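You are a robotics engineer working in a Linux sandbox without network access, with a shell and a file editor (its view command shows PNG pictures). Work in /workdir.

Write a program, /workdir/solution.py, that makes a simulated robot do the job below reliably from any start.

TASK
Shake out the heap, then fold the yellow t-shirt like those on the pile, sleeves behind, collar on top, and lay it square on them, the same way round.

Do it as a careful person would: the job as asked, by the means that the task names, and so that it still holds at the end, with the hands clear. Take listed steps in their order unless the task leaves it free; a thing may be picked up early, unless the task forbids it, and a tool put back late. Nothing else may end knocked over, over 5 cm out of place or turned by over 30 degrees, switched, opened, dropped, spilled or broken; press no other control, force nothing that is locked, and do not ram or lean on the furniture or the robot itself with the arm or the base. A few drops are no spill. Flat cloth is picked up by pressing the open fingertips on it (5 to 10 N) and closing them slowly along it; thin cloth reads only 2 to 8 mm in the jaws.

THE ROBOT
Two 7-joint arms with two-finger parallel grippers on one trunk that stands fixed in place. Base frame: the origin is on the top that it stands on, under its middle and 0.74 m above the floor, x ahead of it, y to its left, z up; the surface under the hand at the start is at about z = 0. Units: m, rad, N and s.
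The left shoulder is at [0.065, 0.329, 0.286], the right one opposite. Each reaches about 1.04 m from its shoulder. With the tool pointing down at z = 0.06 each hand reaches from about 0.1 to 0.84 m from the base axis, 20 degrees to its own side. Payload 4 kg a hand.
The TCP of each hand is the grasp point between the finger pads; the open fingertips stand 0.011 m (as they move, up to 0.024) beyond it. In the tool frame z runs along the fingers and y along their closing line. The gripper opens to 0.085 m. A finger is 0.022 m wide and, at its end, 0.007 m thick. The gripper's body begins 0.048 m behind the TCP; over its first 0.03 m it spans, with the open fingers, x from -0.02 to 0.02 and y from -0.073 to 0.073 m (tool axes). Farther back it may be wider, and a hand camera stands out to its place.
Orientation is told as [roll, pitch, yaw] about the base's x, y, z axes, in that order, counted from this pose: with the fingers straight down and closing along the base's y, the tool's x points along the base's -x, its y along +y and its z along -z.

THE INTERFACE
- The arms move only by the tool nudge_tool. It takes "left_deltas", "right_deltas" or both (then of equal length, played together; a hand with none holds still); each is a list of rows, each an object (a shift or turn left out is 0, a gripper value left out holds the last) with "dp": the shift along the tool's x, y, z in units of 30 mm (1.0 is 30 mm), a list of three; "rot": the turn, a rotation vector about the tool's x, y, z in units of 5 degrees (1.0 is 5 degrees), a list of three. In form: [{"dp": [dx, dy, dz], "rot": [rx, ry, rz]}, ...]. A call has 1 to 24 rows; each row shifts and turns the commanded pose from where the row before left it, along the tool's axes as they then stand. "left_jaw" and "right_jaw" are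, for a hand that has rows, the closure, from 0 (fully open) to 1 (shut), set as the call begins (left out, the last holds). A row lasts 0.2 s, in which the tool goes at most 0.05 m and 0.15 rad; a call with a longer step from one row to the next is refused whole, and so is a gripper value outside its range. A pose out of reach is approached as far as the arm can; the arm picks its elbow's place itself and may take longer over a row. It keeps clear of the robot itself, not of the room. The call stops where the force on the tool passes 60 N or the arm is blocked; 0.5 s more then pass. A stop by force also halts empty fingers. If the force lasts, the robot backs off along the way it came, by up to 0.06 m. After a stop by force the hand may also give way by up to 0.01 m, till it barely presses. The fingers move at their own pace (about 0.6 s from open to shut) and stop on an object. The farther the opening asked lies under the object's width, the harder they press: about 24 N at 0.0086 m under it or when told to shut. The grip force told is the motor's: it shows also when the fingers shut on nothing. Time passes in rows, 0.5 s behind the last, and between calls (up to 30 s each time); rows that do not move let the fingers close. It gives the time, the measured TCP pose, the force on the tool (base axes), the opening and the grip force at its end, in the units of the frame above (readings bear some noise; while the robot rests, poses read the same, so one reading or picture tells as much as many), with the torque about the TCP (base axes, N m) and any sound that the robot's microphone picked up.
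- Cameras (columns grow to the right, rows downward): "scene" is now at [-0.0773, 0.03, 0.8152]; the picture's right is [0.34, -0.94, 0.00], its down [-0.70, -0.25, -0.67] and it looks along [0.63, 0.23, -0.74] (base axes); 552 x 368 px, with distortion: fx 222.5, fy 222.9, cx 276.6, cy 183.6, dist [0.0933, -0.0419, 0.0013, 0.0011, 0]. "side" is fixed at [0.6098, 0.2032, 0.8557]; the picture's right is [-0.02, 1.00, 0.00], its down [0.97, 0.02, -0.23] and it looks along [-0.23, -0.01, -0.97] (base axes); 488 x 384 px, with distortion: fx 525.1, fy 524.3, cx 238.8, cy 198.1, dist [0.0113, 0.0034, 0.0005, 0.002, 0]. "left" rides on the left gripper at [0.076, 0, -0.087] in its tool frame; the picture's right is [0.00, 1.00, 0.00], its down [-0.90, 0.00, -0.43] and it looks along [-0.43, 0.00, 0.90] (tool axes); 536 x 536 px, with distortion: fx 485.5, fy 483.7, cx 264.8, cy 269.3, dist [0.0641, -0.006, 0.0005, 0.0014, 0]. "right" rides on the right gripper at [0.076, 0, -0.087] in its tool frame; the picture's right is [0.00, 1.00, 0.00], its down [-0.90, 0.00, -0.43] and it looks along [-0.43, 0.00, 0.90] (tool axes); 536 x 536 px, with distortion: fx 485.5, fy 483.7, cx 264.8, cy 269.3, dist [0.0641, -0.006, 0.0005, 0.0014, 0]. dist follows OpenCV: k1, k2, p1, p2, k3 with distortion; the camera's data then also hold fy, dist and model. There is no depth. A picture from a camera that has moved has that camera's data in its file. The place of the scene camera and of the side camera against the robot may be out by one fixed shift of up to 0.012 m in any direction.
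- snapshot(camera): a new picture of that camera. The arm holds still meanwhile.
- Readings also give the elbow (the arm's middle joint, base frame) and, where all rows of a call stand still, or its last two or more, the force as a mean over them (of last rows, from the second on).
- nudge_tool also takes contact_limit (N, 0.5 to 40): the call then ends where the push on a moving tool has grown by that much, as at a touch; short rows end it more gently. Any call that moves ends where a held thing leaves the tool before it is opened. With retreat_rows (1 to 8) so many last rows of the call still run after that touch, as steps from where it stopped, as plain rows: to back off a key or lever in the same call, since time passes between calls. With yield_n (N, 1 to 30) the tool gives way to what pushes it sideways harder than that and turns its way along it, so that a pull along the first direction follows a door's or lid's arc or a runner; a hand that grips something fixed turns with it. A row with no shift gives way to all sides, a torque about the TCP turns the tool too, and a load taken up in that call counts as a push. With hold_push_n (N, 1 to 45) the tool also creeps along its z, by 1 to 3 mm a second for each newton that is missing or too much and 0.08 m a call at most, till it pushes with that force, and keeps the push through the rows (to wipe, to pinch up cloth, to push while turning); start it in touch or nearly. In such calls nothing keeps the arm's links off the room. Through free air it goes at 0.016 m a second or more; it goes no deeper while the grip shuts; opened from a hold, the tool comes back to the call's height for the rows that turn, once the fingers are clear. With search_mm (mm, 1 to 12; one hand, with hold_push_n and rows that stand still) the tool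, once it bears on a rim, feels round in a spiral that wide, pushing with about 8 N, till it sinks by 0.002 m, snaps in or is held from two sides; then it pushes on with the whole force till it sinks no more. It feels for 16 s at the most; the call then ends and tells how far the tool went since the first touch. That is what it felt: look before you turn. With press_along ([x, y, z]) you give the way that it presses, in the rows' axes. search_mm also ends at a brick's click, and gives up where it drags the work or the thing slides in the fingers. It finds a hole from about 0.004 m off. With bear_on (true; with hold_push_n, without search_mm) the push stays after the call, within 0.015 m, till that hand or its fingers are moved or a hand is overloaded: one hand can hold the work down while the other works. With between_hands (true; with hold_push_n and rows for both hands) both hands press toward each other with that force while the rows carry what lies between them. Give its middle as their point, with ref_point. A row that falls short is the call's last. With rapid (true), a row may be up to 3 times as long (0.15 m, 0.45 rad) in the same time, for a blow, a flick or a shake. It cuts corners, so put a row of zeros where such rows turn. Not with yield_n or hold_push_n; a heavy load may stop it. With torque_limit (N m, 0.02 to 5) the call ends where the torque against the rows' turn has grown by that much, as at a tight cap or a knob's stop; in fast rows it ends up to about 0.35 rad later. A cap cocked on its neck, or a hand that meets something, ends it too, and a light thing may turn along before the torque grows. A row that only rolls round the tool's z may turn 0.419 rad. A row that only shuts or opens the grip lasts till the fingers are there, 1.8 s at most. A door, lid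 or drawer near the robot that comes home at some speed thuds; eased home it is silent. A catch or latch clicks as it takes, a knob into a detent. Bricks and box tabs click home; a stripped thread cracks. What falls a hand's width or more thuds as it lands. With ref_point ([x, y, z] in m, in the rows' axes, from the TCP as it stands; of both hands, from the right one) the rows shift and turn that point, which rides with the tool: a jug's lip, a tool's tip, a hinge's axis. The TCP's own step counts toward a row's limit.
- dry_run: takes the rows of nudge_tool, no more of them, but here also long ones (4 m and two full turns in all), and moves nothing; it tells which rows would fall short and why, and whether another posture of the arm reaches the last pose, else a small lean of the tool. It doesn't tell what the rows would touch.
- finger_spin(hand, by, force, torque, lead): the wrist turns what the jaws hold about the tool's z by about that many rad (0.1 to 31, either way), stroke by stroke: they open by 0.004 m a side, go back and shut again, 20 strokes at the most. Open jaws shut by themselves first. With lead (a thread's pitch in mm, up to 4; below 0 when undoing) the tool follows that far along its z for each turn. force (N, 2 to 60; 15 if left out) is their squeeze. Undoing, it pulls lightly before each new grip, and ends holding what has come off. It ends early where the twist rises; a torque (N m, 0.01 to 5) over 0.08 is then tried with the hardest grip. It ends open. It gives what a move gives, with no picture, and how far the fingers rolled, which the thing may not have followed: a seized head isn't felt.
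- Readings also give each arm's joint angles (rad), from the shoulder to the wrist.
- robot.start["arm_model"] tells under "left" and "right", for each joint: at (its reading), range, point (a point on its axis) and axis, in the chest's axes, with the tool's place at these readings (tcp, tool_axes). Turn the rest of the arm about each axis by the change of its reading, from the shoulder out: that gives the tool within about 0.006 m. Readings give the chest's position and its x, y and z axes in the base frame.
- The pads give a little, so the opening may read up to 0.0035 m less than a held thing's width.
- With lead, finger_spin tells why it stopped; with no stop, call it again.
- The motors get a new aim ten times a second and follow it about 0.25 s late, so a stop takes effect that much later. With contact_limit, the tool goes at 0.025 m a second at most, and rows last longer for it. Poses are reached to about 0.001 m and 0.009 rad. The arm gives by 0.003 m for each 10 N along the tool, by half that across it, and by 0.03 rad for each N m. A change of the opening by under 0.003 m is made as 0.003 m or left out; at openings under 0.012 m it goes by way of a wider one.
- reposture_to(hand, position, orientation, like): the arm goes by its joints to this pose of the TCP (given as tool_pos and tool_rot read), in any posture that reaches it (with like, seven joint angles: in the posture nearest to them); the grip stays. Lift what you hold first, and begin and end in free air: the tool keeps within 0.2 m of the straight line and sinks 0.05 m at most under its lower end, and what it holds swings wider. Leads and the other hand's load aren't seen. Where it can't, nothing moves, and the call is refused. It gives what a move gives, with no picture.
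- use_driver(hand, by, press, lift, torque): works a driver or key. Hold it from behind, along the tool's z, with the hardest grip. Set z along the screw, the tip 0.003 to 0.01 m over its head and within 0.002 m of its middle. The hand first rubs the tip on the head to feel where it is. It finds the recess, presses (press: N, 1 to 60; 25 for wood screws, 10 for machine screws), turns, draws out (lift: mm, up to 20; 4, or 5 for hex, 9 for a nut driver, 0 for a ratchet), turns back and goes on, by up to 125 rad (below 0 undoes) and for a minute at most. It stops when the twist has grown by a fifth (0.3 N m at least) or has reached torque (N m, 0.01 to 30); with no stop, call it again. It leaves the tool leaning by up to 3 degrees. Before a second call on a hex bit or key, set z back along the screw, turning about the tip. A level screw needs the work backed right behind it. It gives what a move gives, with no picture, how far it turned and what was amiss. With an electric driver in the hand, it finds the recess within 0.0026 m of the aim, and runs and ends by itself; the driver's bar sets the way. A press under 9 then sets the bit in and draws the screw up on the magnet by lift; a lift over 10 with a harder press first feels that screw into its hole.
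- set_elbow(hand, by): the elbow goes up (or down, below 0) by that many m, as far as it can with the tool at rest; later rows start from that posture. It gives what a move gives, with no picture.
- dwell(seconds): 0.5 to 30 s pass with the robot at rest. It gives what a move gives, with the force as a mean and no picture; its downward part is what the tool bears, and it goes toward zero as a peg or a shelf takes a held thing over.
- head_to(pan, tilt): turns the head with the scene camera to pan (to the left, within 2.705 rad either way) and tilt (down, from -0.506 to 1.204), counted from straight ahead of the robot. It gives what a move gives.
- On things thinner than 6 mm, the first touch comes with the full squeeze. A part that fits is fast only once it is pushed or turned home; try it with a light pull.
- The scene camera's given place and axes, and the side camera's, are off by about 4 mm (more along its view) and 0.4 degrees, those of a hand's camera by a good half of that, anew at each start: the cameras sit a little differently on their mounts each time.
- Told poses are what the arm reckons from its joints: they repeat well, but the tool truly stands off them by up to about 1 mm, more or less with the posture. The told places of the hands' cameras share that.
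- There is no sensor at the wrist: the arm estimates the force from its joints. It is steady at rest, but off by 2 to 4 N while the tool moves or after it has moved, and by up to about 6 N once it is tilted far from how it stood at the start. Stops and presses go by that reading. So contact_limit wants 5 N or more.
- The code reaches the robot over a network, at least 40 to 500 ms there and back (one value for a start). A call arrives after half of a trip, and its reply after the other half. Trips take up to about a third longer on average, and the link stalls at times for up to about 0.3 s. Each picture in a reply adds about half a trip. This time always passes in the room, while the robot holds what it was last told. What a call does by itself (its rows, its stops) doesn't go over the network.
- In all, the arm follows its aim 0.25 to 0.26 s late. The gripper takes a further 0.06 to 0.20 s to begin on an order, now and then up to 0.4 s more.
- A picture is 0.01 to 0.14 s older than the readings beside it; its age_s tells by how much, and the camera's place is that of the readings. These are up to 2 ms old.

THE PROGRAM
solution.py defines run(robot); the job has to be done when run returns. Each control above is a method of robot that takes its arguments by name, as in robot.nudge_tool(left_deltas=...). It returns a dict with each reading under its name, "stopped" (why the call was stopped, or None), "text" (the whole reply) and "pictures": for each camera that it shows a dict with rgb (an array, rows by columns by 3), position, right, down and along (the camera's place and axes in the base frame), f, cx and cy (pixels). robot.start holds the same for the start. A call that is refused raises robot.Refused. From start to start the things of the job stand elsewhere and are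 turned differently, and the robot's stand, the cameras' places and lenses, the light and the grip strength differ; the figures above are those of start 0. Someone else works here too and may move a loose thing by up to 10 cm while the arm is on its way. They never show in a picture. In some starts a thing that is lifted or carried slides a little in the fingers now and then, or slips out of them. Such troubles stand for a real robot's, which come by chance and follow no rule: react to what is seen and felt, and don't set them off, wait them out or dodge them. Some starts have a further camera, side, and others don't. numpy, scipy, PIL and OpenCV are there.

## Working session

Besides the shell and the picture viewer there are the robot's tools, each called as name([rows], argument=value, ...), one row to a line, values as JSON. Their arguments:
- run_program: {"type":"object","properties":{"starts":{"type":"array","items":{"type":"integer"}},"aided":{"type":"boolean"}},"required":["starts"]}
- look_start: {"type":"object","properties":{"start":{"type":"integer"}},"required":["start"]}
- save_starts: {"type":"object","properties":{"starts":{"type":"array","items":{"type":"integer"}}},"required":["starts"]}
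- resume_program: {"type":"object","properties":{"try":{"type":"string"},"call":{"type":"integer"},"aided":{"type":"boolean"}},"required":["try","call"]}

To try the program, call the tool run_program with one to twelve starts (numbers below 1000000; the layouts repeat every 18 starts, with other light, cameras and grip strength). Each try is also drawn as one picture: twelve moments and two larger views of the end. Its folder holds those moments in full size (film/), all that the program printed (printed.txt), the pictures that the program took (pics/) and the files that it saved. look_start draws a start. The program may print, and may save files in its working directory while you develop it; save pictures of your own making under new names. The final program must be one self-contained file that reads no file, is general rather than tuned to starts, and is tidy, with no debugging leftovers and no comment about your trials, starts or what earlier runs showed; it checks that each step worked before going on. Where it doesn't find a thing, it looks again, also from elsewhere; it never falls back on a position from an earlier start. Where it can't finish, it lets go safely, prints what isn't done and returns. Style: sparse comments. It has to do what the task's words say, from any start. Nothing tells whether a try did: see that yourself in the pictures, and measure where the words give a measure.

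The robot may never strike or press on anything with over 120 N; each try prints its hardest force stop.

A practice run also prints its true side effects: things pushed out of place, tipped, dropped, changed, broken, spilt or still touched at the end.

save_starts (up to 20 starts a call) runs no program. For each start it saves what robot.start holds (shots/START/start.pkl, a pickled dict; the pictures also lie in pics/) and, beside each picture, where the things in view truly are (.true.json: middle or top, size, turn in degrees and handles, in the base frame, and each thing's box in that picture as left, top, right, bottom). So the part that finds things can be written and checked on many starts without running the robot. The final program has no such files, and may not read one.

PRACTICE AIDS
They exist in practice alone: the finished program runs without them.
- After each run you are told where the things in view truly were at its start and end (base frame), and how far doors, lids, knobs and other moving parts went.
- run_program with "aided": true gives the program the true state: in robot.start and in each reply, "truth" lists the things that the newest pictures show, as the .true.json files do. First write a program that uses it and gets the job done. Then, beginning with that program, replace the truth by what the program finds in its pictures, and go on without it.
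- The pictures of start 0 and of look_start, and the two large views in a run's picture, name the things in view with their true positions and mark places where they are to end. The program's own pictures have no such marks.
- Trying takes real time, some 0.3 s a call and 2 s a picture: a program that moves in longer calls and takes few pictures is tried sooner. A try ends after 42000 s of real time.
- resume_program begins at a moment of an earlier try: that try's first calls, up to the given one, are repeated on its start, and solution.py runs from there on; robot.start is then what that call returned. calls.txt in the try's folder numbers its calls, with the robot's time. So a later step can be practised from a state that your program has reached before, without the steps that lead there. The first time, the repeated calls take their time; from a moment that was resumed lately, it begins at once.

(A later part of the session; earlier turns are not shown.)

```bash
cd /workdir; sed -n 520,920p solution.py
```

```text
    warm = sure.sum() > 2000 and np.median(hue[sure]) < 95
    return sure | greenish & warm & (sat < 0.3)


def blue(hue, sat, val):
    """A camera with a warm cast shows the pile pale, and then less saturation will do."""
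    bluish = (hue > 190) & (hue < 232) & (val > 0.1)
    sure = bluish & (sat > 0.15) & (val > 0.25)
    full = np.percentile(sat[sure], 80) if sure.sum() > 2000 else 1.0
    return bluish & (sat > min(0.25, 0.5 * full))


def red(hue, sat, val):
    return ((hue < 22) | (hue > 345)) & (sat > 0.36) & (val > 0.35)


def yellow(hue, sat, val):
    """Cloth is told from wood by comparison with the picture's strongest yellow; glare pales it but keeps its hue."""
    sure = (hue > 34) & (hue < 60) & (sat > 0.56) & (val > 0.3)
    usual, full = (np.median(hue[sure]), np.percentile(sat[sure], 65)) if sure.sum() > 500 else (48, 0.78)
    glare = (hue > usual - 1) & (hue < usual + 11) & (sat > 0.38 * full) & (sat < 0.86 * full) & (val > 0.55)
    return opened(glare, 0.004) | (hue > usual - 12) & (hue < usual + 16) & (sat > 0.76 * full) & (val > 0.1)


def vote(views, colour, z):
    """The share of the views that see the colour at each place, and where any sees; hand cameras come first."""
    count, total = np.zeros((2,) + GRID.shape[:2], np.float32)
    for view in views:
        *hsv, seen = view.on(z)
        weight = seen * (1.0 if view.camera in HANDS else 0.01)
        count += weight * colour(*hsv)
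        total += weight
    return count / np.maximum(total, 1e-6), total > 0


def find_table(views):
    """Where the table's top is."""
    bare = opened(vote(views, green, 0.0)[0] > 0.4, 0.008)
    if area(bare) < 0.1:
        raise Trouble('the table is not in sight')
    return hull(closed(bare, 0.02))


class Cloth:
    """The yellow shirt's shape as seen from above."""

    def __init__(self, views, within, z=0.003):
        self.views, self.z = views, z
        share, seen = vote(views, yellow, z)
        mask = opened(blurred(share * within, 0.002) > 0.55, 0.002)
        if area(blob(mask)) < 0.012:
            raise Trouble('the yellow t-shirt is not in sight')
        motif = opened(vote(views, red, z)[0] > 0.4, 0.004) & hull(blob(mask))
        self.mask = blob(closed(mask | grown(motif, 0.008), 0.004) if motif.any() else mask)
        self.area = area(self.mask)
        self.motif = area(motif & self.mask)
        self.outline = outline(self.mask)
        self.middle = GRID[self.mask].mean(0)
        self.motif_middle = GRID[motif].mean(0) if motif.any() else self.middle
        self.whole = area(grown(self.mask, 0.006) & ~seen) < 0.0004

    def covers(self, points):
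        return sample(self.mask, points)

    def edge(self, start, way, length):
        """The last point of the cloth on a ray, or None."""
        points = start + np.arange(0, length, 0.001)[:, None] * way
        inside = np.flatnonzero(self.covers(points))
        return points[inside[-1]] if len(inside) else None

    def tip(self, near, way, radius):
        """The point of the outline about a place that lies farthest along a way."""
        points = self.outline[norm(self.outline - near, axis=1) < radius]
        return points[np.argmax(points @ way)] if len(points) else near


def box(points, way):
    """Middle, length along the way and width of the points' bounding box."""
    along, across = points @ way, points @ perp(way)
    middle = (along.max() + along.min()) / 2 * way + (across.max() + across.min()) / 2 * perp(way)
    return middle, np.ptp(along), np.ptp(across)


def long_axis(points):
    angles = np.arange(0, math.pi, 0.005)
    a, b = np.ptp(points @ heading(angles).T, axis=0), np.ptp(points @ perp(heading(angles)).T, axis=0)
    return heading(angles[np.argmin(np.where(a >= b, a * b, np.inf))])


class Pile:
    """The top shirt of the pile: its height, middle, size and the way that its collar points."""

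    def __init__(self, views, top=None):
        if top is None:
            heights = np.arange(0.02, 0.091, 0.01)
            blur = [self.blur(views, z) for z in heights]
            i = int(np.clip(np.argmin(blur), 1, len(heights) - 2))
            bend = blur[i - 1] + blur[i + 1] - 2 * blur[i]
            top = heights[i] + 0.005 * np.clip((blur[i - 1] - blur[i + 1]) / max(bend, 1e-9), -1, 1) + 0.008
        self.top = top
        self.mask = blob(opened(vote(views, blue, top - 0.008)[0] > 0.4, 0.004))
        if not 0.02 < area(self.mask) < 0.08:
            raise Trouble('the pile is not in sight')
        points = outline(self.mask)
        way = long_axis(points)
        self.middle, self.length, self.width = box(points, way)
        ends = [self.notch(points, way * s) for s in (1, -1)]
        self.way = way if ends[0] > ends[1] else -way

    @staticmethod
    def blur(views, z):
        share = vote(views, blue, z)[0]
        return area((share > 0.2) & (share < 0.8) & grown(blob(share > 0.8), 0.03))

    def notch(self, points, way):
        """How far an end falls short of a straight edge; a collar has a dip and sloping shoulders."""
        along, across = (points - self.middle) @ way, (points - self.middle) @ perp(way)
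        end = (along > 0.25 * self.length) & (np.abs(across) < 0.4 * self.width)
        return self.length / 2 - along[end].mean()

    def corners(self, margin):
        a, b = self.way * (self.length / 2 + margin), perp(self.way) * (self.width / 2 + margin)
        return self.middle + np.array([a + b, a - b, -a - b, -a + b])


# The shirt's own frame: s runs from the hem to the collar, t across it.

LENGTH, HALF, SLEEVE = 0.436, 0.158, 0.21
CHEST = 0.16                      # from the motif's middle to the collar's tips
FOLD = 0.094                      # half the packet's width
TOLERANCE = 0.03                  # in the packet's size and place, with what the cameras add
TOP_EDGE = ([0, 0.03, 0.054, 0.064, 0.137, SLEEVE], LENGTH - vec(0.015, 0.011, 0, 0.01, 0.042, 0.07))
OPEN_SIDE = np.linspace((0.03, HALF + 0.001), (0.21, HALF + 0.006), 19)
FOLDED_SIDE = np.linspace((0.05, FOLD), (0.38, FOLD), 19)


def top_edge(t):
    return np.interp(np.abs(t), *TOP_EDGE)


class Frame:
    """Where the shirt lies: the middle of its hem, and the way from the collar to the hem."""

    def __init__(self, hem, way):
        self.hem, self.way, self.across = hem, way, perp(way)

    def at(self, s, t=0.0):
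        return self.hem - np.multiply.outer(s, self.way) + np.multiply.outer(t, self.across)

    def local(self, points):
        return (self.hem - points) @ self.way, (points - self.hem) @ self.across

    def other_end(self):
        return Frame(self.at(LENGTH), -self.way)

    def fitted(self, cloth, sides=(OPEN_SIDE, OPEN_SIDE)):
        """The frame moved so that the shirt's ends, and the known points (s, |t|) of its two sides, fit the cloth."""
        inner = cv2.distanceTransform(cloth.mask.astype(np.uint8), cv2.DIST_L2, 5)
        outer = cv2.distanceTransform((~cloth.mask).astype(np.uint8), cv2.DIST_L2, 5)
        distance = (outer - inner) * CELL
        edges = []
        for side, known in zip((1, -1), sides):
            t = np.arange(0.005, 0.135 if known is OPEN_SIDE else FOLD - 0.015, 0.01)
            edges += [np.c_[0 * t, side * t], np.c_[top_edge(t), side * t], known * (1, side)]
        edges = np.concatenate(edges)

        def moved(x):
            way = heading(bearing(self.way) + x[2] / 0.2)
            return Frame(self.at(LENGTH / 2) + x[:2] + way * LENGTH / 2, way)

        def misfit(x):
            return map_coordinates(distance, ((moved(x).at(*edges.T) - CORNER) / CELL).T, order=1, mode='nearest')

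        x = np.zeros(3)
        for scale in (0.015, 0.004):
            x = least_squares(lambda y: misfit(y - 1), x + 1, loss='soft_l1', f_scale=scale, diff_step=1e-3).x - 1
        return moved(x)

    def side(self, cloth, side, s):
        """How far the cloth reaches to one side at each s."""
        points = [cloth.edge(self.at(a), side * self.across, 0.3) for a in np.atleast_1d(s)]
        return np.array([0.0 if p is None else side * self.local(p)[1] for p in points])

    def ends(self, cloth, t, start=-0.08):
        """The least and the greatest s of the cloth at each t."""
        s = np.arange(start, 0.55, 0.001)
        inside = [s[cloth.covers(self.at(s, a + 0 * s))] for a in np.atleast_1d(t)]
        return np.array([(a.min(), a.max()) if len(a) else (0.0, 0.0) for a in inside]).T


def smoothed(values):
    return np.convolve(values, np.ones(3) / 3, 'same')


def corners(cloth):
    points = cv2.approxPolyDP(cloth.outline.astype(np.float32), 0.005, True)[:, 0].astype(float)
    ring = heading(np.arange(24) * math.pi / 12) * 0.025
    return points[cloth.covers(points[:, None] + ring).mean(1) < 0.45]


def find_hem(cloth, expected=None):
    """The nearly straight edge between two square corners that is most like the hem, and how like it is."""
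    best, found, points = 0.0, None, corners(cloth)
    t, s = np.linspace(-1, 1, 21), np.linspace(0.02, 0.15, 8)
    for i, a in enumerate(points):
        for b in points[:i]:
            half = norm(a - b) / 2
            if not 0.85 < half / HALF < 1.08:
                continue
            way = perp(unit(a - b))
            frame = Frame((a + b) / 2, way * np.sign(way @ (a - cloth.middle)))
            edge = max((cloth.covers(frame.at(0.016 - bow * (1 - t * t), t * (half - 0.02)))
                        & ~cloth.covers(frame.at(-0.014 - bow * (1 - t * t), t * half))).mean() - 3 * abs(bow)
                       for bow in (-0.012, 0, 0.012, 0.024))
            sides = [(cloth.covers(frame.at(s, k * (half - 0.015 - 0.1 * s)))
                      & ~cloth.covers(frame.at(s, k * (half + 0.015 + 0.15 * s)))).mean() for k in (1, -1)]
            score = edge * (0.5 + 0.25 * sum(sides)) - 0.5 * abs(half / HALF - 1)
            if expected is not None and expected.way @ frame.way > 0.9 and norm(expected.hem - frame.hem) < 0.1:
                score += 0.15
            if score > best:
                best, found = score, frame
    return found, best


def lies_flat(cloth, frame):
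    """Whether the body lies spread out with both sleeves beside it."""
    t, s = np.linspace(-0.12, 0.12, 13), np.arange(0.03, 0.21, 0.02)
    low, high = frame.ends(cloth, t)
    sides = np.array([frame.side(cloth, k, s) for k in (1, -1)])
    sleeves = [frame.side(cloth, k, np.arange(0.27, 0.38, 0.02)).max() for k in (1, -1)]
    return (np.abs(low).max() < 0.02 and np.abs(high - top_edge(t)).max() < 0.022
            and np.abs(sides - HALF - 0.03 * s).max() < 0.022 and min(sleeves) > 0.178)


def lies_folded(cloth, frame, side):
    """Whether the shirt has its full length and a straight fold on that side; the hem's half may be narrower."""
    t, s = vec(-0.04, 0, 0.04), np.arange(0.04, 0.39, 0.02)
    low, high = frame.ends(cloth, t)
    wider = frame.side(cloth, side, s) - FOLD
    return (np.abs(low).max() < 0.03 and np.abs(high - top_edge(t)).max() < 0.03
            and wider.max() < 0.027 and (wider > np.where(s < 0.2, -0.042, -0.03)).all())


class Packet:
    """The folded shirt: its middle, size and the way that its collar points, which is near the given one."""

    def __init__(self, cloth, way):
        ways = heading(bearing(way) + np.arange(-0.3, 0.3, 0.005))
        spans = [np.subtract(*np.percentile(cloth.outline @ w.T, [93, 7], axis=0)) for w in (ways, perp(ways))]
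        self.way = ways[np.argmin(spans[0] + 2 * spans[1])]
        self.middle, self.length, self.width = box(cloth.outline, self.way)
        self.cloth, self.frame = cloth, Frame(self.middle, self.way)

    def like(self, pile):
        """Whether it is square, front up and of the pile's size."""
        return (self.cloth.motif > 0.0015 and self.cloth.area > 0.8 * self.length * self.width
                and max(abs(self.width - pile.width), abs(self.length - pile.length)) < TOLERANCE)

    def collar_lack(self):
        """How much shorter the front is above its motif than on a shirt whose collar end lies flat."""
        return CHEST - self.length / 2 - (self.middle - self.cloth.motif_middle) @ self.way

    def creases(self):
        """The area of its front on which every view shows the shading of a ridge."""
        front = ~grown(~self.cloth.mask, 0.022) & (self.frame.local(GRID)[0] > 0.065 - self.length / 2)
        shaded = []
        for view in self.cloth.views:
            *hsv, seen = view.on(self.cloth.z)
            plain = (front & seen & ~grown(~yellow(*hsv), 0.008)).astype(np.float32)
            light = plain * np.log(hsv[2] + 0.02)
            fine, broad = (blurred(light, size) / np.maximum(blurred(plain, size), 1e-3) for size in (0.003, 0.02))
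            shaded.append(area(plain * np.abs(fine - broad) > 0.05))
        return min(shaded)

    def bulge(self):
        """How far anything sticks out beyond the run of its sides."""
        sides = [smoothed(self.frame.side(self.cloth, k, np.linspace(-0.4, 0.4, 33) * self.length)) for k in (1, -1)]
        return max(reach.max() - np.median(reach) for reach in sides)

    def fills(self, pile):
        """Whether the cloth reaches into both corners of its fold and leaves no strip of the pile bare."""
        ends = self.frame.at(self.length / 2, vec(-0.5, 0.5) * self.width)
        return sample(grown(self.cloth.mask, 0.028), ends).all() and grown(self.cloth.mask, 0.034)[pile.mask].all()

    def beyond(self, pile):
        """How far each corner lies outside the pile's edges, along it and across it."""
        signs = np.array([(1, 1), (1, -1), (-1, -1), (-1, 1)])
        points = self.middle + (signs * (self.length, self.width) / 2) @ [self.way, perp(self.way)]
        reach = (points - pile.middle) @ np.array([pile.way, perp(pile.way)]).T * signs
        return reach - vec(pile.length, pile.width) / 2


GRIP = 0.072                      # from the middle to each hand at the collar end
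ROOM = 0.02                       # between the arms, where they work side by side


class Lay:
    """A way to lay the shirt: half its outline, the s of the hands, their span and its hanging length.

    The pinches that follow are points (s, t), mirrored in t: at its sides for one hand, and with a weight
    at its ends for both.
    """

    def __init__(self, half, held, span, hang, ends, sides=()):
        self.outline = np.array(half + [(s, -t) for s, t in half[::-1]])
        self.held, self.span, self.hang, self.ends = held, span, hang, ends
        self.sides = [(s, k * t) for s, t in sides for k in (1, -1)]


AT_HEM, AT_COLLAR, AT_PACKET = (0.0, 0.14, 1.0), (0.42, GRIP, 1.0), (-0.018, GRIP, 2.0)
FLAT = [(-0.005, 0.16), (0.22, 0.168), (0.27, 0.195), (0.365, 0.21), (0.44, 0.06)]
FROM_TIPS = Lay([(-0.03, 0.19), (0.2, 0.2), (0.33, 0.22)], 0.31, 0.40, 0.31, [AT_HEM])
FROM_SLEEVES = Lay([(-0.01, 0.17), (0.22, 0.18), (0.39, 0.21)], 0.38, 0.40, 0.38, [AT_HEM])
FROM_COLLAR = Lay(FLAT, 0.42, 0.125, 0.42, [AT_HEM, AT_COLLAR])
FROM_HEM = Lay(FLAT, 0.021, 0.285, 0.425, [AT_COLLAR, AT_PACKET], [(0.025, 0.15), (0.35, 0.195)])


class Room:
    """The table's top and where other things stand on it."""

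    def __init__(self, views):
        self.top = find_table(views)
        self.things = np.zeros_like(self.top)

    def update(self, views, cloth):
        bare, seen = vote(views, green, 0.0)
        shown = seen & (vote(views, yellow, 0.003)[0] < 0.2) & ~grown(cloth.mask, 0.004)
        self.things = np.where(shown, opened(self.top & shown & (bare < 0.3), 0.008), self.things)

    def weigh(self, options):
        """Adds to each pose's cost how near the hand comes to the table and the things on it."""
        q, cost = options
        hand = q[:, None, :3] + HAND_BALLS[1:, :3] @ np.swapaxes(axes(q), 1, 2)
        level = 0.06 * sample(self.things, hand[..., None, :2] + heading(np.arange(6)) * 0.015).any(-1)
        return q, cost + (over(level + HAND_BALLS[1:, 3] - 0.008 - hand[..., 2]).max(1) / 0.006) ** 2

    def pinch_cost(self, points, inward, slack):
        """How hard it is to pinch at each hand's point; arms that would cross count as hard."""
        options = {h: self.weigh(pinch_options(h, p, inward, slack)) for h, p in points.items()}
        paths = [np.linspace(SHOULDER[h][:2], points.get(h, parked(h)[:2]), 30) for h in HANDS]
        return choose(or_parked(options), ROOM, 25, 0.1)[1] + 25 * (gaps(*paths).min() < 0.03)

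    def best_hand(self, point, inward):
        """The cost of a pinch by the hand that finds it easier, and that hand."""
        return min((self.pinch_cost({h: point}, inward, 0.3), h) for h in HANDS)

    def cost(self, frame, lay):
        """How hard the arms would find the pinches on a shirt that lies there."""
        ends = [weight * self.pinch_cost({h: frame.at(max(s, 0.02), SIDE[h] * t) for h in HANDS}, frame.way, 0.3)
                for s, t, weight in lay.ends]
        return 2 * sum(ends) + sum(self.best_hand(frame.at(*point), frame.across)[0] for point in lay.sides)

    def crowding(self, lay, ways):
        """For each way and each place of the hem on a 1 cm grid, how much of the shirt would lie badly."""
        cost = (4.0 * self.things + 4.0 * ~self.top + 3 * (GRID[..., 0] < 0.02)).astype(np.float32)
        for post in (*SHOULDER.values(), vec(0.02, 0, 0), vec(0.06, 0, 0)):
            cost[norm(GRID - post[:2], axis=-1) < 0.055] = 4
        cost, charts = cv2.blur(cost, (5, 5))[::5, ::5], []
        touched = [(s, k * t, weight) for s, t, weight in lay.ends + [(lay.held, lay.span / 2, 1)] for k in (1, -1)]
        touched += [(s, t, 1) for s, t in lay.sides]
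        cells = np.moveaxis(np.indices((111, 111)), 0, -1) * 0.01
        for way in ways:
            frame = Frame(vec(0.55, 0.55), way)
            kernel = np.zeros(cells.shape[:2], np.float32)
            cv2.fillPoly(kernel, [np.int32(np.round(frame.at(*lay.outline.T) / 0.01))[:, ::-1].copy()], 1)
            for s, t, weight in touched:
                kernel += 8 * weight * over(1 - norm(cells - frame.at(s, t), axis=-1) / 0.045)
            charts.append(cv2.filter2D(cost, -1, kernel, borderType=cv2.BORDER_REPLICATE) / 20)
        return np.array(charts)

    def place(self, lay, like=None, mirrored=False):
        """The best frame to lay the shirt in, with the left hand at t > 0 unless mirrored."""
        half = lay.span / 2 * (-1 if mirrored else 1)
        ways, hems = heading(np.radians(np.arange(0, 360, 10))), GRID[::5, ::5]
        crowd = self.crowding(lay, ways)
        if like:
            crowd += [15 * norm(Frame(hems, w).at(0.2) - like.at(0.2), axis=-1) ** 2 + 1 - w @ like.way for w in ways]
        k, i, j = np.nonzero(crowd < crowd.min() + 25)
        frames, crowd = Frame(hems[i, j], ways[k]), crowd[k, i, j]
        guess = crowd + sum(np.minimum(*(pinch_guess(h, frames.at(*point), frames.across) for h in HANDS))
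                            for point in lay.sides)
        for s, t, weight in lay.ends + [(lay.held, half, 1)]:
            guess += weight * sum(pinch_guess(h, frames.at(s, SIDE[h] * t), frames.way) for h in HANDS)
            guess += 8 * over(-0.1 - frames.way[:, 0] * np.sign(t))
        best, found = np.inf, None
        for _ in range(30):
            n = guess.argmin()
            if guess[n] > best - 0.5:
                break
            frame = Frame(frames.hem[n], frames.way[n])
            drawn = frame.way * np.sign(LENGTH / 2 - lay.held)
            ends = {h: carry_options(h, vec(*frame.at(lay.held, SIDE[h] * half) + 0.04 * drawn, 0.03),
                                     SIDE[h] * math.pi, -0.5 * drawn) for h in HANDS}
            cost = crowd[n] + self.cost(frame, lay) + choose({h: self.weigh(ends[h]) for h in HANDS})[1]
            if max(guess[n], cost) < best:
                best, found = max(guess[n], cost), frame
            guess[(k == k[n]) & (norm(frames.hem - frame.hem, axis=1) < 0.021)] = np.inf
        return found


UPRIGHT = (0.0, 0.0)
```

```bash
cd /workdir; sed -n 918,1470p solution.py
```

```text
UPRIGHT = (0.0, 0.0)
PATIENCE = 700                    # s after which nothing is begun anew
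TOP_LAYERS = 0.005                # the greatest opening with only the packet's upper half in the jaws
ALL_LAYERS = 0.0057               # the least one that is sure to hold all of it
ALOFT = 0.49                      # height of the fingertips with the shirt hanging clear of all things
STRETCH = 0.004                   # how far each hand draws a held edge outward, to keep it straight


class Hands:
    """Looking, pinching and carrying."""

    def __init__(self, robot):
        self.robot, self.arms = robot, Arms(robot)
        self.room = self.cloth = self.pile = self.line = self.collar = None
        self.yaws = {}

    def view(self, camera):
        reply = self.robot.snapshot(camera=camera)
        return View(camera, reply['pictures'][camera], self.arms.last)

    def look(self, left, right=None, height=0.58, aside=0.1):
        targets = {'left': left, 'right': left if right is None else right}
        poses = choose({h: look_options(h, targets[h], height, aside) for h in HANDS}, 0.06)[0]
        self.arms.travel(poses, {h: FULL for h in HANDS})
        self.arms.unwind(0.5)
        self.arms.settle({})
        return [self.view(h) for h in HANDS]

    def survey(self):
        """Looks over the table, from more places while the shirt or the pile is missing."""
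        views = []
        for x, left, right in ((0.35, 0.42, -0.15), (0.55, 0.15, -0.45), (0.22, 0.55, 0.0)):
            views += self.look(vec(x, left), vec(x, right)) + [self.view('scene')]
            try:
                self.room = self.room or Room(views)
                self.cloth = Cloth(views, grown(self.room.top, 0.03))
                self.room.update(views, self.cloth)
                if self.pile is None or not (self.cloth.mask & self.pile.mask).any():
                    self.pile = Pile(views, 0.05)
                return
            except Trouble as trouble:
                missing = trouble
        raise missing

    def see_pile(self):
        for _ in range(3):
            near = self.pile.middle
            try:
                self.pile = Pile(self.look(near, height=0.5, aside=0.2))
            except Trouble:
                self.survey()
                continue
            if norm(self.pile.middle - near) < 0.04:
                return
        raise Trouble('the pile is not in sight')

    def see_cloth(self, near=None, z=0.003):
        near = self.cloth.middle if near is None else near
        for _ in range(3):
            views = self.look(near)
            try:
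                self.cloth = Cloth(views, grown(self.room.top, 0.03), z)
            except Trouble:
                self.survey()
            else:
                self.room.update(views, self.cloth)
                if self.cloth.whole:
                    return
            near = self.cloth.middle

    def misfit(self, camera, mask, colour, z, margin, within):
        """The area on which a new picture shows bare table where a thing was, or its colour beside it."""
        *hsv, seen = self.view(camera).on(z)
        rim = grown(mask, margin) & grown(~mask, margin)
        return area(seen & within & ~rim & np.where(mask, green(*hsv), colour(*hsv)))

    def level(self, point):
        """The height of what the cloth rests on."""
        return self.pile.top if sample(grown(self.pile.mask, 0.01), point) else 0.0

    def depth(self, edge, inward, gap, level):
        """How far within the edge a pinch has to begin, to stay on the pile or off other things."""
        depths = np.arange(0, 0.031 if level else 0.016, 0.005)
        edges = edge + inward * depths[:, None]
        if level:
            bad = sample(grown(~self.pile.mask, 0.008), edges + inward * gap)
        else:
            bad = sample(grown(self.room.things, 0.012), edges - inward * 0.007)
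        return depths[-1 if bad.all() else bad.argmin()]

    def pinch(self, grips, gap=0.028, later=None, hover=0.08, scoop=0.08, centred=False):
        """Takes the cloth at its edge; a grip is the point on the edge, the way inward and the slack in that way."""
        arms, options = self.arms, {}
        level = {h: self.level(edge + inward * gap) for h, (edge, inward, _) in grips.items()}
        depth = max(self.depth(edge, inward, gap, level[h]) for h, (edge, inward, _) in grips.items())
        for h, (edge, inward, slack) in grips.items():
            q, cost = pinch_options(h, edge + inward * (depth + gap - 0.003), inward, slack, later[h] if later else (),
                                    0.0 if level[h] else scoop, gap, centred)
            options[h] = self.room.weigh((shifted(q, level[h] * 1.1), cost))
        low = {h: q for h, q in choose(or_parked(options), ROOM, lift=hover)[0].items() if h in grips}
        above = {h: shifted(low[h], hover) if h in low else parked(h) for h in HANDS}
        arms.travel(above, {h: gap for h in low})
        if arms.wound_up(1.3):
            arms.move([{h: shifted(above[h], 0.1) for h in low}])
            arms.unwind(1.3)
            arms.move([above])
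        arms.raise_elbows()
        for h in low:
            near = (norm(GRID - grips[h][0], axis=-1) < 0.07) & (self.cloth.mask | ~self.room.things)
            if self.misfit(h, self.cloth.mask, yellow, level[h] + 0.006, 0.012, near) > 0.0018:
                raise Missed('the shirt has been moved')
        arms.move([{h: shifted(low[h], dz) for h in low} for dz in (0.014, 0.002)], [0.04, 0.006])
        arms.call([{h: shifted(arms.aim[h], 0, k * slide(low[h][3], grips[h][1], gap)) for h in low}
                   for k in [0] * (8 if any(level.values()) else 3) + [0.5, 1]], hold_push_n=7)
        arms.call([{h: shifted(arms.aim[h], 0.0001 * k) for h in low} for k in (1, 2, 3, 4)], {h: 0.0 for h in low})
        self.yaws, self.collar = {h: low[h][3] for h in low}, None
        if not all(0.0006 < arms.opening(h) < 0.025 for h in low):
            self.let_go(np.zeros(2), gap)
            raise Missed('a pinch came up empty')
        if len(low) == 2:
            self.line = unit(self.tip('left') - self.tip('right'))

    def tip(self, h):
        return fingertips(self.arms.aim[h])[:2]

    def held(self):
        """The middle between the hands, and their span."""
        return (self.tip('left') + self.tip('right')) / 2, norm(self.tip('left') - self.tip('right'))

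    def poses(self, targets, before=None):
        """Poses of the holding hands; a target is a point for the fingertips, the turn since the pinch and a lean."""
        before = before or self.arms.aim
        return choose({h: self.room.weigh(carry_options(h, point, self.yaws[h] + turn, lean, before[h]))
                       for h, (point, turn, lean) in targets.items()}, ROOM, before=before)[0]

    def route(self, stops):
        """Stages for both hands on one edge; a stop is its middle, the line to the left hand, span, height and lean."""
        stages, before = [], None
        for middle, line, span, z, lean in stops:
            before = self.poses({h: (vec(*(middle + SIDE[h] * line * span / 2), z), swing(self.line, line), lean)
                                 for h in HANDS}, before)
            stages.append(before)
        return stages

    def turning(self, start, end, line, span, z):
        """Stops that carry the hanging shirt from start to end and turn it to the line."""
        now = self.tip('left') - self.tip('right')
        turn = swing(now, line)
        steps = max(abs(turn) / 0.5, norm(end - start) / 0.2)
        return [(start + (end - start) * k, heading(bearing(now) + turn * k), span, z, UPRIGHT)
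                for k in np.linspace(0, 1, 2 + int(steps))]

    def fold_over(self, ends, way, lean, sweep):
        """Takes the held edge over in an arc, along the way, to each hand's end; after an early slip it goes back."""
        starts, pinched = {h: vec(*self.tip(h), 0) for h in ends}, {h: self.arms.aim[h] for h in ends}

        def target(h, k):
            ahead, rise = (1 - math.cos(k * math.pi)) / 2, 0.42 * math.sin(k * math.pi)
            point = starts[h] + (ends[h] - starts[h]) * vec(ahead, ahead, k) + UP * rise * norm(ends[h] - starts[h])
            # The fold mirrors the cloth in the jaws, so a hand that pinched askew turns as far the other way.
            turn = -wrap(2 * (self.yaws[h] - bearing(perp(way)))) * ahead
            sideways = pinched[h][4:] @ heading(self.yaws[h])
            return point, turn, sideways * heading(self.yaws[h] + turn) - way * lean * k * k

        stages = []
        for k in np.arange(1, 7) / 6:
            stages.append(self.poses({h: target(h, k) for h in ends}, stages[-1] if stages else None))
        try:
            self.arms.move(stages, 0.035, holding=True)
        except Slipped:
            if all(norm(self.tip(h) - starts[h][:2]) < 3 * norm(self.tip(h) - ends[h][:2]) for h in ends):
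                self.arms.move([{h: shifted(q, 0.006) for h, q in pinched.items()}], 0.035)
                self.let_go(-way)
                raise Missed('the shirt slipped out of a hand') from None
            self.arms.move(stages[-1:], 0.035)
        self.let_go(way, sweep=sweep)

    def let_go(self, away, gap=0.03, sweep=(0.018, 0.013)):
        """Opens, and draws the fingers away and up by the sweep, so that the held edge falls flat."""
        aims = {h: self.arms.aim[h] for h in self.yaws}
        dips = {h: 0.002 + gap / 2 * abs(axes(q)[2, 1]) for h, q in aims.items()}
        steps = (0.4, 0, 0), (0.8, 0, 0), (1, 0.002, 0), (1, sweep[0] / 2, sweep[1] / 2), (1, *sweep)
        stages = [{h: shifted(q, dips[h] * k + dz, away * d) for h, q in aims.items()} for k, d, dz in steps]
        stages.append(self.poses({h: (fingertips(q) + vec(*away * 0.01, 0.055), q[3] - self.yaws[h], q[4:])
                                  for h, q in stages[-1].items()}, stages[-1]))
        self.yaws = {}
        with contextlib.suppress(OutOfReach):
            self.arms.move(stages, jaws={h: gap for h in aims})

    def put_down(self):
        """Lowers whatever the hands hold to where it last lay, and lets go."""
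        if not self.yaws:
            return
        tips = np.array([fingertips(self.arms.aim[h]) for h in self.yaws])
        places = tips[:, :2] - tips[:, :2].mean(0) + self.cloth.middle
        for z in (tips[:, 2].max(), self.level(self.cloth.middle) + 0.04):
            poses = self.poses({h: (vec(*place, z), 0, UPRIGHT) for h, place in zip(self.yaws, places)})
            with contextlib.suppress(Trouble, self.robot.Refused):
                self.arms.move([poses], 0.035)
        with contextlib.suppress(Trouble, self.robot.Refused):
            self.let_go(np.zeros(2), 0.05)


class Job(Hands):
    """The steps of the job."""

    def __init__(self, robot):
        super().__init__(robot)
        self.frame = self.packet = self.sides = None
        self.hem_half = self.hem_length = self.deep = None

    def lay(self, grips, gap, hover, lay, frame, line):
        """Lifts the shirt by two points, shakes it and draws it down into the frame, the left hand along the line."""
        arms, span, hang = self.arms, lay.span, lay.hang
        end, way = frame.at(lay.held), frame.way * np.sign(LENGTH / 2 - lay.held)
        start = end - way * (hang + 0.035)
        turn = swing(grips['left'][0] - grips['right'][0], line)
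        self.pinch(grips, gap, later={h: [(p + SIDE[h] * line * span / 2, turn) for p in (start, end)] for h in HANDS},
                   hover=hover)
        middle, narrow = self.held()
        centre, aloft = self.cloth.middle, (start + end) / 2
        stops = [((2 * middle + centre) / 3, self.line, min(narrow, span), self.level(middle) + 0.13, UPRIGHT)]
        if narrow < span - 0.02:
            arms.move(self.route(stops + [(centre, self.line, narrow, ALOFT, UPRIGHT)]))
            apart = arms.rows(self.route([(centre, self.line, span, ALOFT, UPRIGHT)]), 0.03, 0.1)
            stops = []
            if not arms.call(apart, contact_limit=9):
                span = max(narrow, self.held()[1] - 0.03)
        arms.move(self.route(stops + self.turning(centre, aloft, line, span, ALOFT)))
        arms.raise_elbows()
        shakes = [(aloft + way * d, line, span, ALOFT, UPRIGHT) for d in (0.05, -0.05, 0.05, -0.05, 0.05, 0)]
        arms.move(self.route(shakes), 0.149, rapid=True)
        down = [(start, line, span, hang + 0.02, UPRIGHT), (start + way * 0.05, line, span, hang - 0.04, UPRIGHT),
                (end - way * 0.04, line, span, 0.03, -0.3 * way), (end, line, span, 0.005, -0.5 * way)]
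        arms.move(self.route(down), [0.045, 0.045, 0.045, 0.02])
        self.let_go(way, sweep=(0.032, 0.002))
        self.frame = frame
        self.see_cloth(frame.at(hang / 2))

    def lay_out(self, grips, gap, lay):
        """Lays the shirt so that its hem can be taken next."""
        frame = self.room.place(lay, self.room.place(FROM_HEM))
        self.lay(grips, gap, 0.13, lay, frame, frame.across)

    def shake_out(self, by):
        """Lifts the shirt by two far 'tips', by the tip that hung 'lowest' and one far from it, or by its 'sleeves'."""
        points = self.cloth.outline
        score = gaps(points, points)
        if by == 'lowest':
            low = points @ self.frame.way
            score += 2 * np.maximum(low[:, None], low)
        elif by == 'sleeves':
            s, t = self.frame.local(points)
            high = 0.3 * s - (s < 0.24)
            score = np.abs(t[:, None] - t) + high[:, None] + high
        taken = sample(grown(self.room.things, 0.008), points + 0.02 * unit(self.cloth.middle - points))
        left, right = (5 * over(norm(points - SHOULDER[h][:2], axis=1) - 0.82) + taken for h in HANDS)
        score -= left[:, None] + right + (points[:, None, 1] < points[:, 1])
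        a, b = points[list(np.unravel_index(score.argmax(), score.shape))]
        grips = {'left': (a, unit(b - a), 0.5), 'right': (b, unit(a - b), 0.5)}
        self.lay_out(grips, 0.035, FROM_SLEEVES if by == 'sleeves' else FROM_TIPS)

    def lay_from_collar(self, collar, misses):
        """Lifts the shirt by its collar, so that its folds fall open."""
        edges = [self.cloth.edge(collar.at(0.1, k * 0.056), collar.way, 0.15) for k in (1, -1)]
        if any(edge is None for edge in edges):
            raise Missed('the shirt has been moved')
        edges = min((edges, edges[::-1]), key=lambda e: self.room.pinch_cost(dict(zip(HANDS, e)), collar.way, 0.5))
        gap = 0.031 + 0.006 * misses
        self.lay_out({h: (edge, -collar.way, 0.5) for h, edge in zip(HANDS, edges)}, gap, FROM_COLLAR)

    def lay_from_hem(self, hem, flip):
        """Lifts the shirt by its hem's corners and lays it flat, the other side up if asked; tells whether it could."""
        edges = {}
        for side in (1, -1):
            outward = side * hem.across
            corner = self.cloth.tip(hem.at(0, side * HALF), hem.way + outward, 0.05) - 0.016 * outward
            edge = self.cloth.edge(corner - hem.way * 0.03, hem.way, 0.05)
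            edges[side] = corner if edge is None else edge
        direct = -1 if flip else 1
        points = {k: {h: edges[k * SIDE[h]] for h in HANDS} for k in (1, -1)}
        cost, side = min((8 * (k != direct) + self.room.pinch_cost(points[k], hem.way, 0.5), k) for k in points)
        if cost > 30 or sample(grown(self.room.things, 0.008), np.array([*edges.values()]) - 0.02 * hem.way).any():
            return False
        frame = self.room.place(FROM_HEM, mirrored=side != direct)
        grips = {h: (point, -hem.way, 0.5) for h, point in points[side].items()}
        self.lay(grips, 0.03, 0.08, FROM_HEM, frame, frame.across * side * direct)
        return True

    def spread(self):
        """Shakes the shirt out and gets it to lie flat on its front."""
        def look():
            self.see_cloth(z=self.level(self.cloth.middle) + 0.003)

        self.frame, done = None, []
        look()
        for left in range(12, -1, -1):
            hem, score = find_hem(self.cloth, self.frame)
            last = done[-1] if done else None
            found = score > 0.75 and last != 'collar' and (self.cloth.area > 0.11 or last != 'hem')
            lengthwise = not found and 'collar' in done[-2:] and np.ptp(self.cloth.outline @ self.frame.way) > 0.38
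            if found:
                self.frame = hem.fitted(self.cloth)
                face_up = self.cloth.motif > 0.0012 and hem.local(self.cloth.outline)[0].max() > 0.39
                if last != 'tips' and lies_flat(self.cloth, self.frame) and not face_up and self.frame.way[0] > -0.1:
                    return
            if not left or self.arms.last['time'] > PATIENCE:
                break
            try:
                if self.collar:
                    collar, self.collar = self.collar, None
                    self.attempt(lambda misses: self.lay_from_collar(collar, misses), look)
                    done.append('collar')
                elif lengthwise or (found and done[-2:] == ['hem', 'hem']):
                    self.shake_out('sleeves')
                    done.append('tips')
                elif last and found and self.lay_from_hem(hem, face_up):
                    done.append('hem')
                else:
                    self.shake_out('lowest' if last == 'tips' else 'tips')
                    done.append('tips')
            except Missed:
                look()
        raise Trouble('the shirt would not lie flat')

    def refit(self):
        self.see_cloth(self.frame.at(LENGTH / 2))
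        self.frame = self.frame.fitted(self.cloth, self.sides.values())
        self.collar = self.frame.other_end()

    def attempt(self, step, look_again):
        """Does a step, which is told how often it has missed, with a fresh look after each miss."""
        for misses in range(4):
            try:
                return step(misses)
            except Missed:
                look_again()
        raise Trouble('the shirt could not be pinched')

    def fold_in(self, side, s):
        """Takes a side's edge at s with one hand and folds it onto the back."""
        frame, inward = self.frame, -side * self.frame.across
        edge = frame.at(s, side * frame.side(self.cloth, side, s)[0])
        hand = self.room.best_hand(edge + 0.01 * inward, inward)[1]
        self.pinch({hand: (edge, inward, 0.3)})
        s, t = frame.local(self.tip(hand))
        s, line, z = (min(s, 0.024), FOLD - 0.008, 0.011) if s < 0.08 else (s, FOLD + 0.007, 0.018)
        end = vec(*frame.at(s, t - side * 2 * max(side * t - line, 0.018)), z)
        self.fold_over({hand: end}, inward, 0.2, (0.024, 0.009))

    def fold_sleeve(self, side):
        frame = self.frame
        tip = self.cloth.tip(frame.at(0.36, side * SLEEVE), side * frame.across - 0.6 * frame.way, 0.08)
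        self.fold_in(side, np.clip(frame.local(tip)[0] - 0.022, 0.31, 0.37))

    def tuck_in(self, side):
        """Folds in what sticks out farthest on a side, as a rule the hem's corner; tells whether there was anything."""
        frame = self.frame
        s = np.arange(0.015, 0.39, 0.005)
        reach = smoothed(frame.side(self.cloth, side, s))
        excess = reach - FOLD - np.where(s < 0.05, 0.01, 0.022)
        if excess.max() < 0:
            return False
        s = s[excess.argmax()]
        if s < 0.08:
            corner = self.cloth.tip(frame.at(s, side * reach.max()), frame.way + side * frame.across, 0.08)
            s = frame.local(corner)[0] + 0.021
        self.fold_in(side, s)
        return True

    def fold_side(self, side):
        """Folds a side onto the back, first its sleeve and then the rest."""
        self.sides[side] = np.empty((0, 2))
        self.attempt(lambda _: self.fold_sleeve(side), self.refit)
        self.refit()
        for _ in range(3):
            if not self.attempt(lambda _: self.tuck_in(side), self.refit):
                break
            self.refit()
        if not lies_folded(self.cloth, self.frame, side):
            raise Trouble('a side did not fold straight')
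        s = FOLDED_SIDE[:, 0]
        self.sides[side] = np.c_[s, self.frame.side(self.cloth, side, s)]

    def fold_across(self):
        """Folds the collar end over onto the hem, holding the shoulders together with their flaps."""
        frame = self.frame = self.frame.fitted(self.cloth, (FOLDED_SIDE, FOLDED_SIDE))
        if not all(lies_folded(self.cloth, frame, k) for k in (1, -1)):
            raise Trouble('the sides did not fold straight')
        self.hem_half = {h: frame.side(self.cloth, SIDE[h], vec(0.02, 0.035)).mean() for h in HANDS}
        t = np.array([k * np.clip(frame.side(self.cloth, k, 0.385)[0] - 0.018, 0.06, 0.08) for k in (1, -1)])
        edges = frame.at(frame.ends(self.cloth, t)[1], t)
        later = {h: [(frame.at(0.0, SIDE[h] * GRIP), 0.0)] for h in HANDS}
        self.pinch({h: (edge, frame.way, 0.3) for h, edge in zip(HANDS, edges)}, 0.043, later, scoop=0.11)
        ends = {h: frame.at(0.0245, frame.local(self.tip(h))[1] + SIDE[h] * STRETCH - 0.003) for h in HANDS}
        self.fold_over({h: vec(*end, 0.015) for h, end in ends.items()}, frame.way, 0.1, (0.056, 0.007))

    def fold(self):
        self.sides = {1: OPEN_SIDE, -1: OPEN_SIDE}
        self.fold_side(1)
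        self.fold_side(-1)
        self.attempt(lambda _: self.fold_across(), self.refit)

    def see_packet(self, near, way):
        self.see_cloth(near, self.level(near) + 0.015)
        self.packet = Packet(self.cloth, way)
        self.collar = Frame(self.packet.middle + self.packet.way * self.packet.length / 2, self.packet.way)
        if not self.packet.like(self.pile):
            raise Trouble('the folded shirt is not like those on the pile')

    def stroke_collar(self):
        """Strokes a collar end that stands up over the hem, just clear of the cloth under it."""
        frame, stages = self.frame, []
        for s, z in ((0.075, 0.09), (0.07, 0.042), (0.025, 0.028), (-0.04, 0.027), (-0.045, 0.08)):
            points = {h: vec(*frame.at(s, SIDE[h] * 0.064), z) for h in HANDS}
            options = {h: self.room.weigh(carry_options(h, points[h], closing_yaw(h, frame.way))) for h in HANDS}
            stages.append(choose(options, ROOM, before=stages[-1] if stages else None)[0])
        self.arms.travel(stages[0], {h: 0.015 for h in HANDS})
        self.arms.raise_elbows()
        self.arms.move(stages[1:], 0.025)

    def bring_packet(self, fold, way, span, hang):
        """Carries the hanging packet over the place for its fold."""
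        stops = self.turning(self.held()[0], fold, perp(way), span, self.pile.top + hang + 0.035)
        self.arms.move(self.route(stops), 0.035, holding=True)
        self.arms.raise_elbows()

    def lay_packet(self, fold, way, span, hang, level, skip=0):
        """Sets the packet's fold down and draws the collar end down along the way, till it lies taut.

        A deep pinch is opened higher up with the fingers pointing ahead, so that its edge springs out before it lands.
        """
        arms = self.arms
        arc = [(1.54, 1, 0), (1.1, 0.93, 0.008), (0.7, 0.9, 0.008), (0.35, 0.91, 0.008)][skip:-1 if self.deep else None]
        ahead, height, lean = (-0.013, 0.052, 0.65) if self.deep else (0.008, 0.013, -0.6)
        stops = [(fold + way * k * hang * math.cos(a), z + k * hang * math.sin(a), math.cos(a)) for a, k, z in arc]
        stops.append((fold + way * (hang + ahead), height, 1))
        arms.move(self.route([(middle, perp(way), span, level + z, lean * k * way) for middle, z, k in stops]), 0.03)
        if not self.deep:
            self.let_go(way, 0.04)
            return
        arms.call([{h: shifted(arms.aim[h], 0.001) for h in HANDS}], {h: FULL for h in HANDS})
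        self.yaws = {}
        with contextlib.suppress(OutOfReach):
            arms.move([{h: shifted(arms.aim[h], 0.04) for h in HANDS}])

    def pinch_packet(self, misses):
        """Takes the packet at its collar end, deep enough to have the hem that lies hidden under it."""
        pile, packet, frame = self.pile, self.packet, self.packet.frame
        grips = {h: SIDE[h] * np.clip(self.hem_half[h] - 0.018 - 0.003 * misses, 0.058, 0.077) for h in HANDS}
        edges = frame.ends(self.cloth, [*grips.values()], -0.16)[0]
        inner = max(packet.length / 2 - self.hem_length, edges.max()) + 0.038 + 0.006 * misses
        gap = np.clip(inner - edges.min() + 0.003, 0.054 + 0.006 * misses, 0.074)
        outer, self.deep = max(edges.min(), inner - gap + 0.003), gap > 0.064
        turn = swing(frame.across, perp(pile.way))
        later = {h: [(Frame(pile.middle, pile.way).at(s, grips[h]), turn) for s in (-0.1, 0.1)] for h in HANDS}
        self.pinch({h: (frame.at(outer, grips[h]), -frame.way, 0.3) for h in HANDS}, gap, later,
                   scoop=0.15, centred=True)
        if misses < 2 and min(self.arms.opening(h) for h in HANDS) < TOP_LAYERS:
            self.let_go(frame.way, 0.04)
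            raise Missed('a hand has not got all the layers')

    def hem_dropped(self, h):
        """Whether the hand's camera shows cloth ahead of the lifted collar end, where only a fallen hem can be."""
        frame, z = Frame(self.held()[0], perp(self.line)), fingertips(self.arms.aim[h])[2]
        view = self.view(h)
        hue, sat, val, _ = view.on(z - 0.1)
        camera = vec(*view.picture['position'])
        collar = 0.022 + (0.022 - frame.local(camera[:2])[0]) * 0.1 / (camera[2] - z)
        s, t = frame.local(GRID)
        ahead = (s > max(collar, 0.03) + 0.015) & (s < 0.16) & (np.abs(t) < 0.13)
        return area(ahead & opened(yellow(hue, sat, val) & (sat > 0.6), 0.004)) > 0.0013

    def carry_packet(self, misses):
        """Lifts the packet by all its layers and lays it on the pile; where a layer slips, it is put back."""
        arms, pile, packet, frame = self.arms, self.pile, self.packet, self.packet.frame
        self.pinch_packet(misses)
        least = {h: min(0.8 * arms.opening(h), ALL_LAYERS) for h in HANDS}
        middle, span = self.held()
        s, t = frame.local(middle)
        hang, fold = packet.length / 2 - s, frame.at(packet.length / 2, t)
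        arc = 0.92 * hang * heading(vec(0.35, 0.7, 1.1))
        rise = [(fold + frame.way * ahead, self.line, span, z, UPRIGHT) for ahead, z in arc]
        arms.move(self.route(rise), 0.035, holding=True)
        if misses < 2 and any(arms.opening(h) < least[h] or self.hem_dropped(h) for h in HANDS):
            self.lay_packet(fold, frame.way, span, hang, 0.0, skip=2)
            raise Missed('a layer slipped out of a hand')
        span += 2 * STRETCH
        back = max(packet.length, pile.length) / 2 + (0.002 if self.deep else -0.005)
        place = Frame(pile.middle, pile.way).at(back, t)
        self.bring_packet(place, pile.way, span, hang)
        around = grown(pile.mask, 0.11)
        if misses < 3 and any(self.misfit(h, pile.mask, blue, pile.top, 0.025, around) > 0.0007 for h in HANDS):
            self.bring_packet(fold, frame.way, span, hang)
            self.lay_packet(fold, frame.way, span, hang, 0.0)
            raise Missed('the pile has been moved')
        self.lay_packet(place, pile.way, span, hang, pile.top)

    def pat(self):
        """Presses the shirt on the pile flat."""
        arms, pile = self.arms, self.pile
        for s in (-0.06, 0.01):
            points = {h: vec(*Frame(pile.middle, pile.way).at(s, SIDE[h] * 0.056), pile.top + 0.015) for h in HANDS}
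            options = {h: carry_options(h, points[h], arms.aim[h][3]) for h in HANDS}
            low = choose(options, ROOM, lift=0.055, before=arms.aim)[0]
            above = {h: shifted(low[h], 0.055) for h in HANDS}
            arms.move([above, low], [0.045, 0.02], {h: 0.05 for h in HANDS})
            arms.call([dict(arms.aim)] * 4, hold_push_n=5)
            arms.move([above], 0.03)

    def stack(self):
        """Lays the packet on the pile and checks how it lies."""
        def look():
            self.see_pile()
            self.see_packet(self.frame.at(0.1), self.frame.way)

        look()
        if self.packet.collar_lack() > 0.012:
            with contextlib.suppress(OutOfReach):
                self.stroke_collar()
            look()
        s, t = self.frame.local(self.packet.middle)
        self.hem_length = s + self.packet.length / 2
        self.hem_half = {h: half - SIDE[h] * t for h, half in self.hem_half.items()}
        self.attempt(self.carry_packet, look)
        with contextlib.suppress(OutOfReach):
            self.pat()
        self.see_packet(self.pile.middle, self.pile.way)
        if np.abs(self.packet.beyond(self.pile)).max() > TOLERANCE or not self.packet.fills(self.pile):
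            raise Trouble('the folded shirt is not square on the pile')
        if self.packet.creases() > 0.0008 or self.packet.collar_lack() > 0.02 or self.packet.bulge() > 0.015:
            raise Trouble('the folded shirt is not smooth all round')


def run(robot):
    job = Job(robot)
    steps = {'found': job.survey, 'shaken out': job.spread, 'folded': job.fold, 'laid neatly on the pile': job.stack}
    for tries_left in range(3, -1, -1):
        undone = list(steps)
        try:
            while undone:
                steps[undone[0]]()
                undone.pop(0)
            break
        except (Trouble, robot.Refused) as trouble:
            job.put_down()
            if not tries_left or job.arms.last['time'] > PATIENCE:
                print(f"The yellow t-shirt is not {', not '.join(undone)}: {trouble}.")
                break
    with contextlib.suppress(Trouble, robot.Refused):
        job.arms.travel({h: parked(h) for h in HANDS})
```

```bash
cd /workdir; cat dev/src/8_log.py; ls runs | tail -8; ls runs/$(ls runs | tail -1); du -sh runs; df -h /workdir | tail -1; ls dev/old; ls -lt dev | head -30
```

```text
# ---- dev only
import os, time
class Logged:
    def __init__(s, robot):
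        s.r = robot; s.start = robot.start; s.Refused = robot.Refused; s.f = open('log.txt', 'w'); s.t0 = time.time(); s.n = 0; s.t = 0
    def note(s, *a):
        print('#', *a, file=s.f, flush=True)
    def __getattr__(s, name):
        def call(**kw):
            import traceback
            who = '/'.join(f.name for f in traceback.extract_stack()[:-1] if f.name not in ('run', 'call', 'move', '<module>', '<listcomp>', '<dictcomp>') and 'solution' in f.filename)
            s.n += 1
            try: l = getattr(s.r, name)(**kw)
            except s.Refused as e:
                print(s.n, name, 'REFUSED', e, file=s.f, flush=True); raise
            s.t = l.get('time', s.t)
            if name == 'snapshot':
                for t in l.get('truth') or []:
                    if 'yellow' in t['name']:
                        s.truth = t
                        if getattr(s, 'told', None) != t.get('own_corners'): print('   truth', t.get('centre'), t.get('own_corners'), t.get('neck'), t.get('lies_open'), t.get('top_z'), 'C', t.get('corners'), file=s.f, flush=True)
                        s.told = t.get('own_corners')
                print(f"{s.n} snap {kw['camera']}", file=s.f, flush=True)
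                return l
            known = ('time', 'left_', 'right_', 'chest', 'head pan', 'left joints allow', 'right joints allow', 'stops so far')
            extra = [x for x in l['text'].split('\n') if not x.startswith(known)]
            print(f"{s.n} [{s.t:.1f}|{time.time()-s.t0:.0f}] {name[:5]} {who} {len(kw.get('left_deltas') or kw.get('right_deltas') or [])}", *extra, file=s.f)
            for h in HANDS:
                if h + '_tool_pos' not in l: continue
                R = Rotation.from_euler('xyz', l[h + '_tool_rot']).as_matrix() @ DOWN
                q = to_pose(h, vec(*l[h + '_tool_pos']), R, l[h + '_joint angles'][6])
                print(f"      {h[0]} {l[h+'_tool_pos']} {np.degrees(q[3:]).round().astype(int).tolist()} F{l[h+'_force']} w{l[h+'_grip_width']} q{np.round(l[h+'_joint angles'],2).tolist()}", file=s.f, flush=True)
            return l
        return call
START = int(os.getcwd().split('start')[-1].split('_')[0]) if 'start' in os.getcwd() else 0
035_start446
035_start447
035_start448
035_start449
035_start450
035_start451
035_start452
035_start453
calls.txt
film
film.png
pics
printed.txt
solution.py
1.8G	runs
/dev/vda        252G  3.5G   78G   5% /
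e.py
fake.py
lib.py
src008
src009
src011
src011b
src012
src013
src014
src014b
src015
src018
src019
src029
src031a
src032
src033
src035
total 548
drwxr-xr-x 18 agent agent  4096 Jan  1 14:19 old
-rw-r--r--  1 agent agent   990 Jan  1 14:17 e37.py
-rw-r--r--  1 agent agent   857 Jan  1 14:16 f1.py
-rw-r--r--  1 agent agent   755 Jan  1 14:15 rd.py
-rw-r--r--  1 agent agent  2992 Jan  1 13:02 x5.py
-rw-r--r--  1 agent agent  1530 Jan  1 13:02 e36.py
-rw-r--r--  1 agent agent   898 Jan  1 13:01 sv.py
-rw-r--r--  1 agent agent  4313 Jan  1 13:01 e35.py
-rw-r--r--  1 agent agent  1715 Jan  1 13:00 po.py
-rw-r--r--  1 agent agent  1305 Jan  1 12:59 cr.py
-rw-r--r--  1 agent agent   389 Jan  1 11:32 e34.py
-rw-r--r--  1 agent agent   673 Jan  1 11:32 e33.py
-rw-r--r--  1 agent agent  1288 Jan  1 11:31 rp.py
-rw-r--r--  1 agent agent  2488 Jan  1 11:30 tk.py
-rw-r--r--  1 agent agent  1142 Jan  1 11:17 sw.py
drwxr-xr-x  2 agent agent  4096 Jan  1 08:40 src
-rw-r--r--  1 agent agent  1301 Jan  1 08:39 mo.py
-rw-r--r--  1 agent agent   132 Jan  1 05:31 var8.sh
-rw-r--r--  1 agent agent  1794 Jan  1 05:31 x8.py
-rw-r--r--  1 agent agent  1343 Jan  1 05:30 xr.py
-rw-r--r--  1 agent agent  1309 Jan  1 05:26 ym.py
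-rw-r--r--  1 agent agent  2368 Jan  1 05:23 cf.py
-rw-r--r--  1 agent agent   793 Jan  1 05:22 st.py
-rw-r--r--  1 agent agent   968 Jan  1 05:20 cl.py
-rw-r--r--  1 agent agent   985 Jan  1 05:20 ln.py
-rw-r--r--  1 agent agent  1732 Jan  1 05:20 col.py
-rw-r--r--  1 agent agent  3836 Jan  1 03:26 world.py
-rw-r--r--  1 agent agent   419 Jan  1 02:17 big.py
-rw-r--r--  1 agent agent   768 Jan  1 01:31 rs.py
```

save_starts(starts=[453])

```text
shots/453: start.pkl, pics/000_scene.true.json, pics/000_right.true.json, pics/000_left.true.json, pics/000_side.true.json
```

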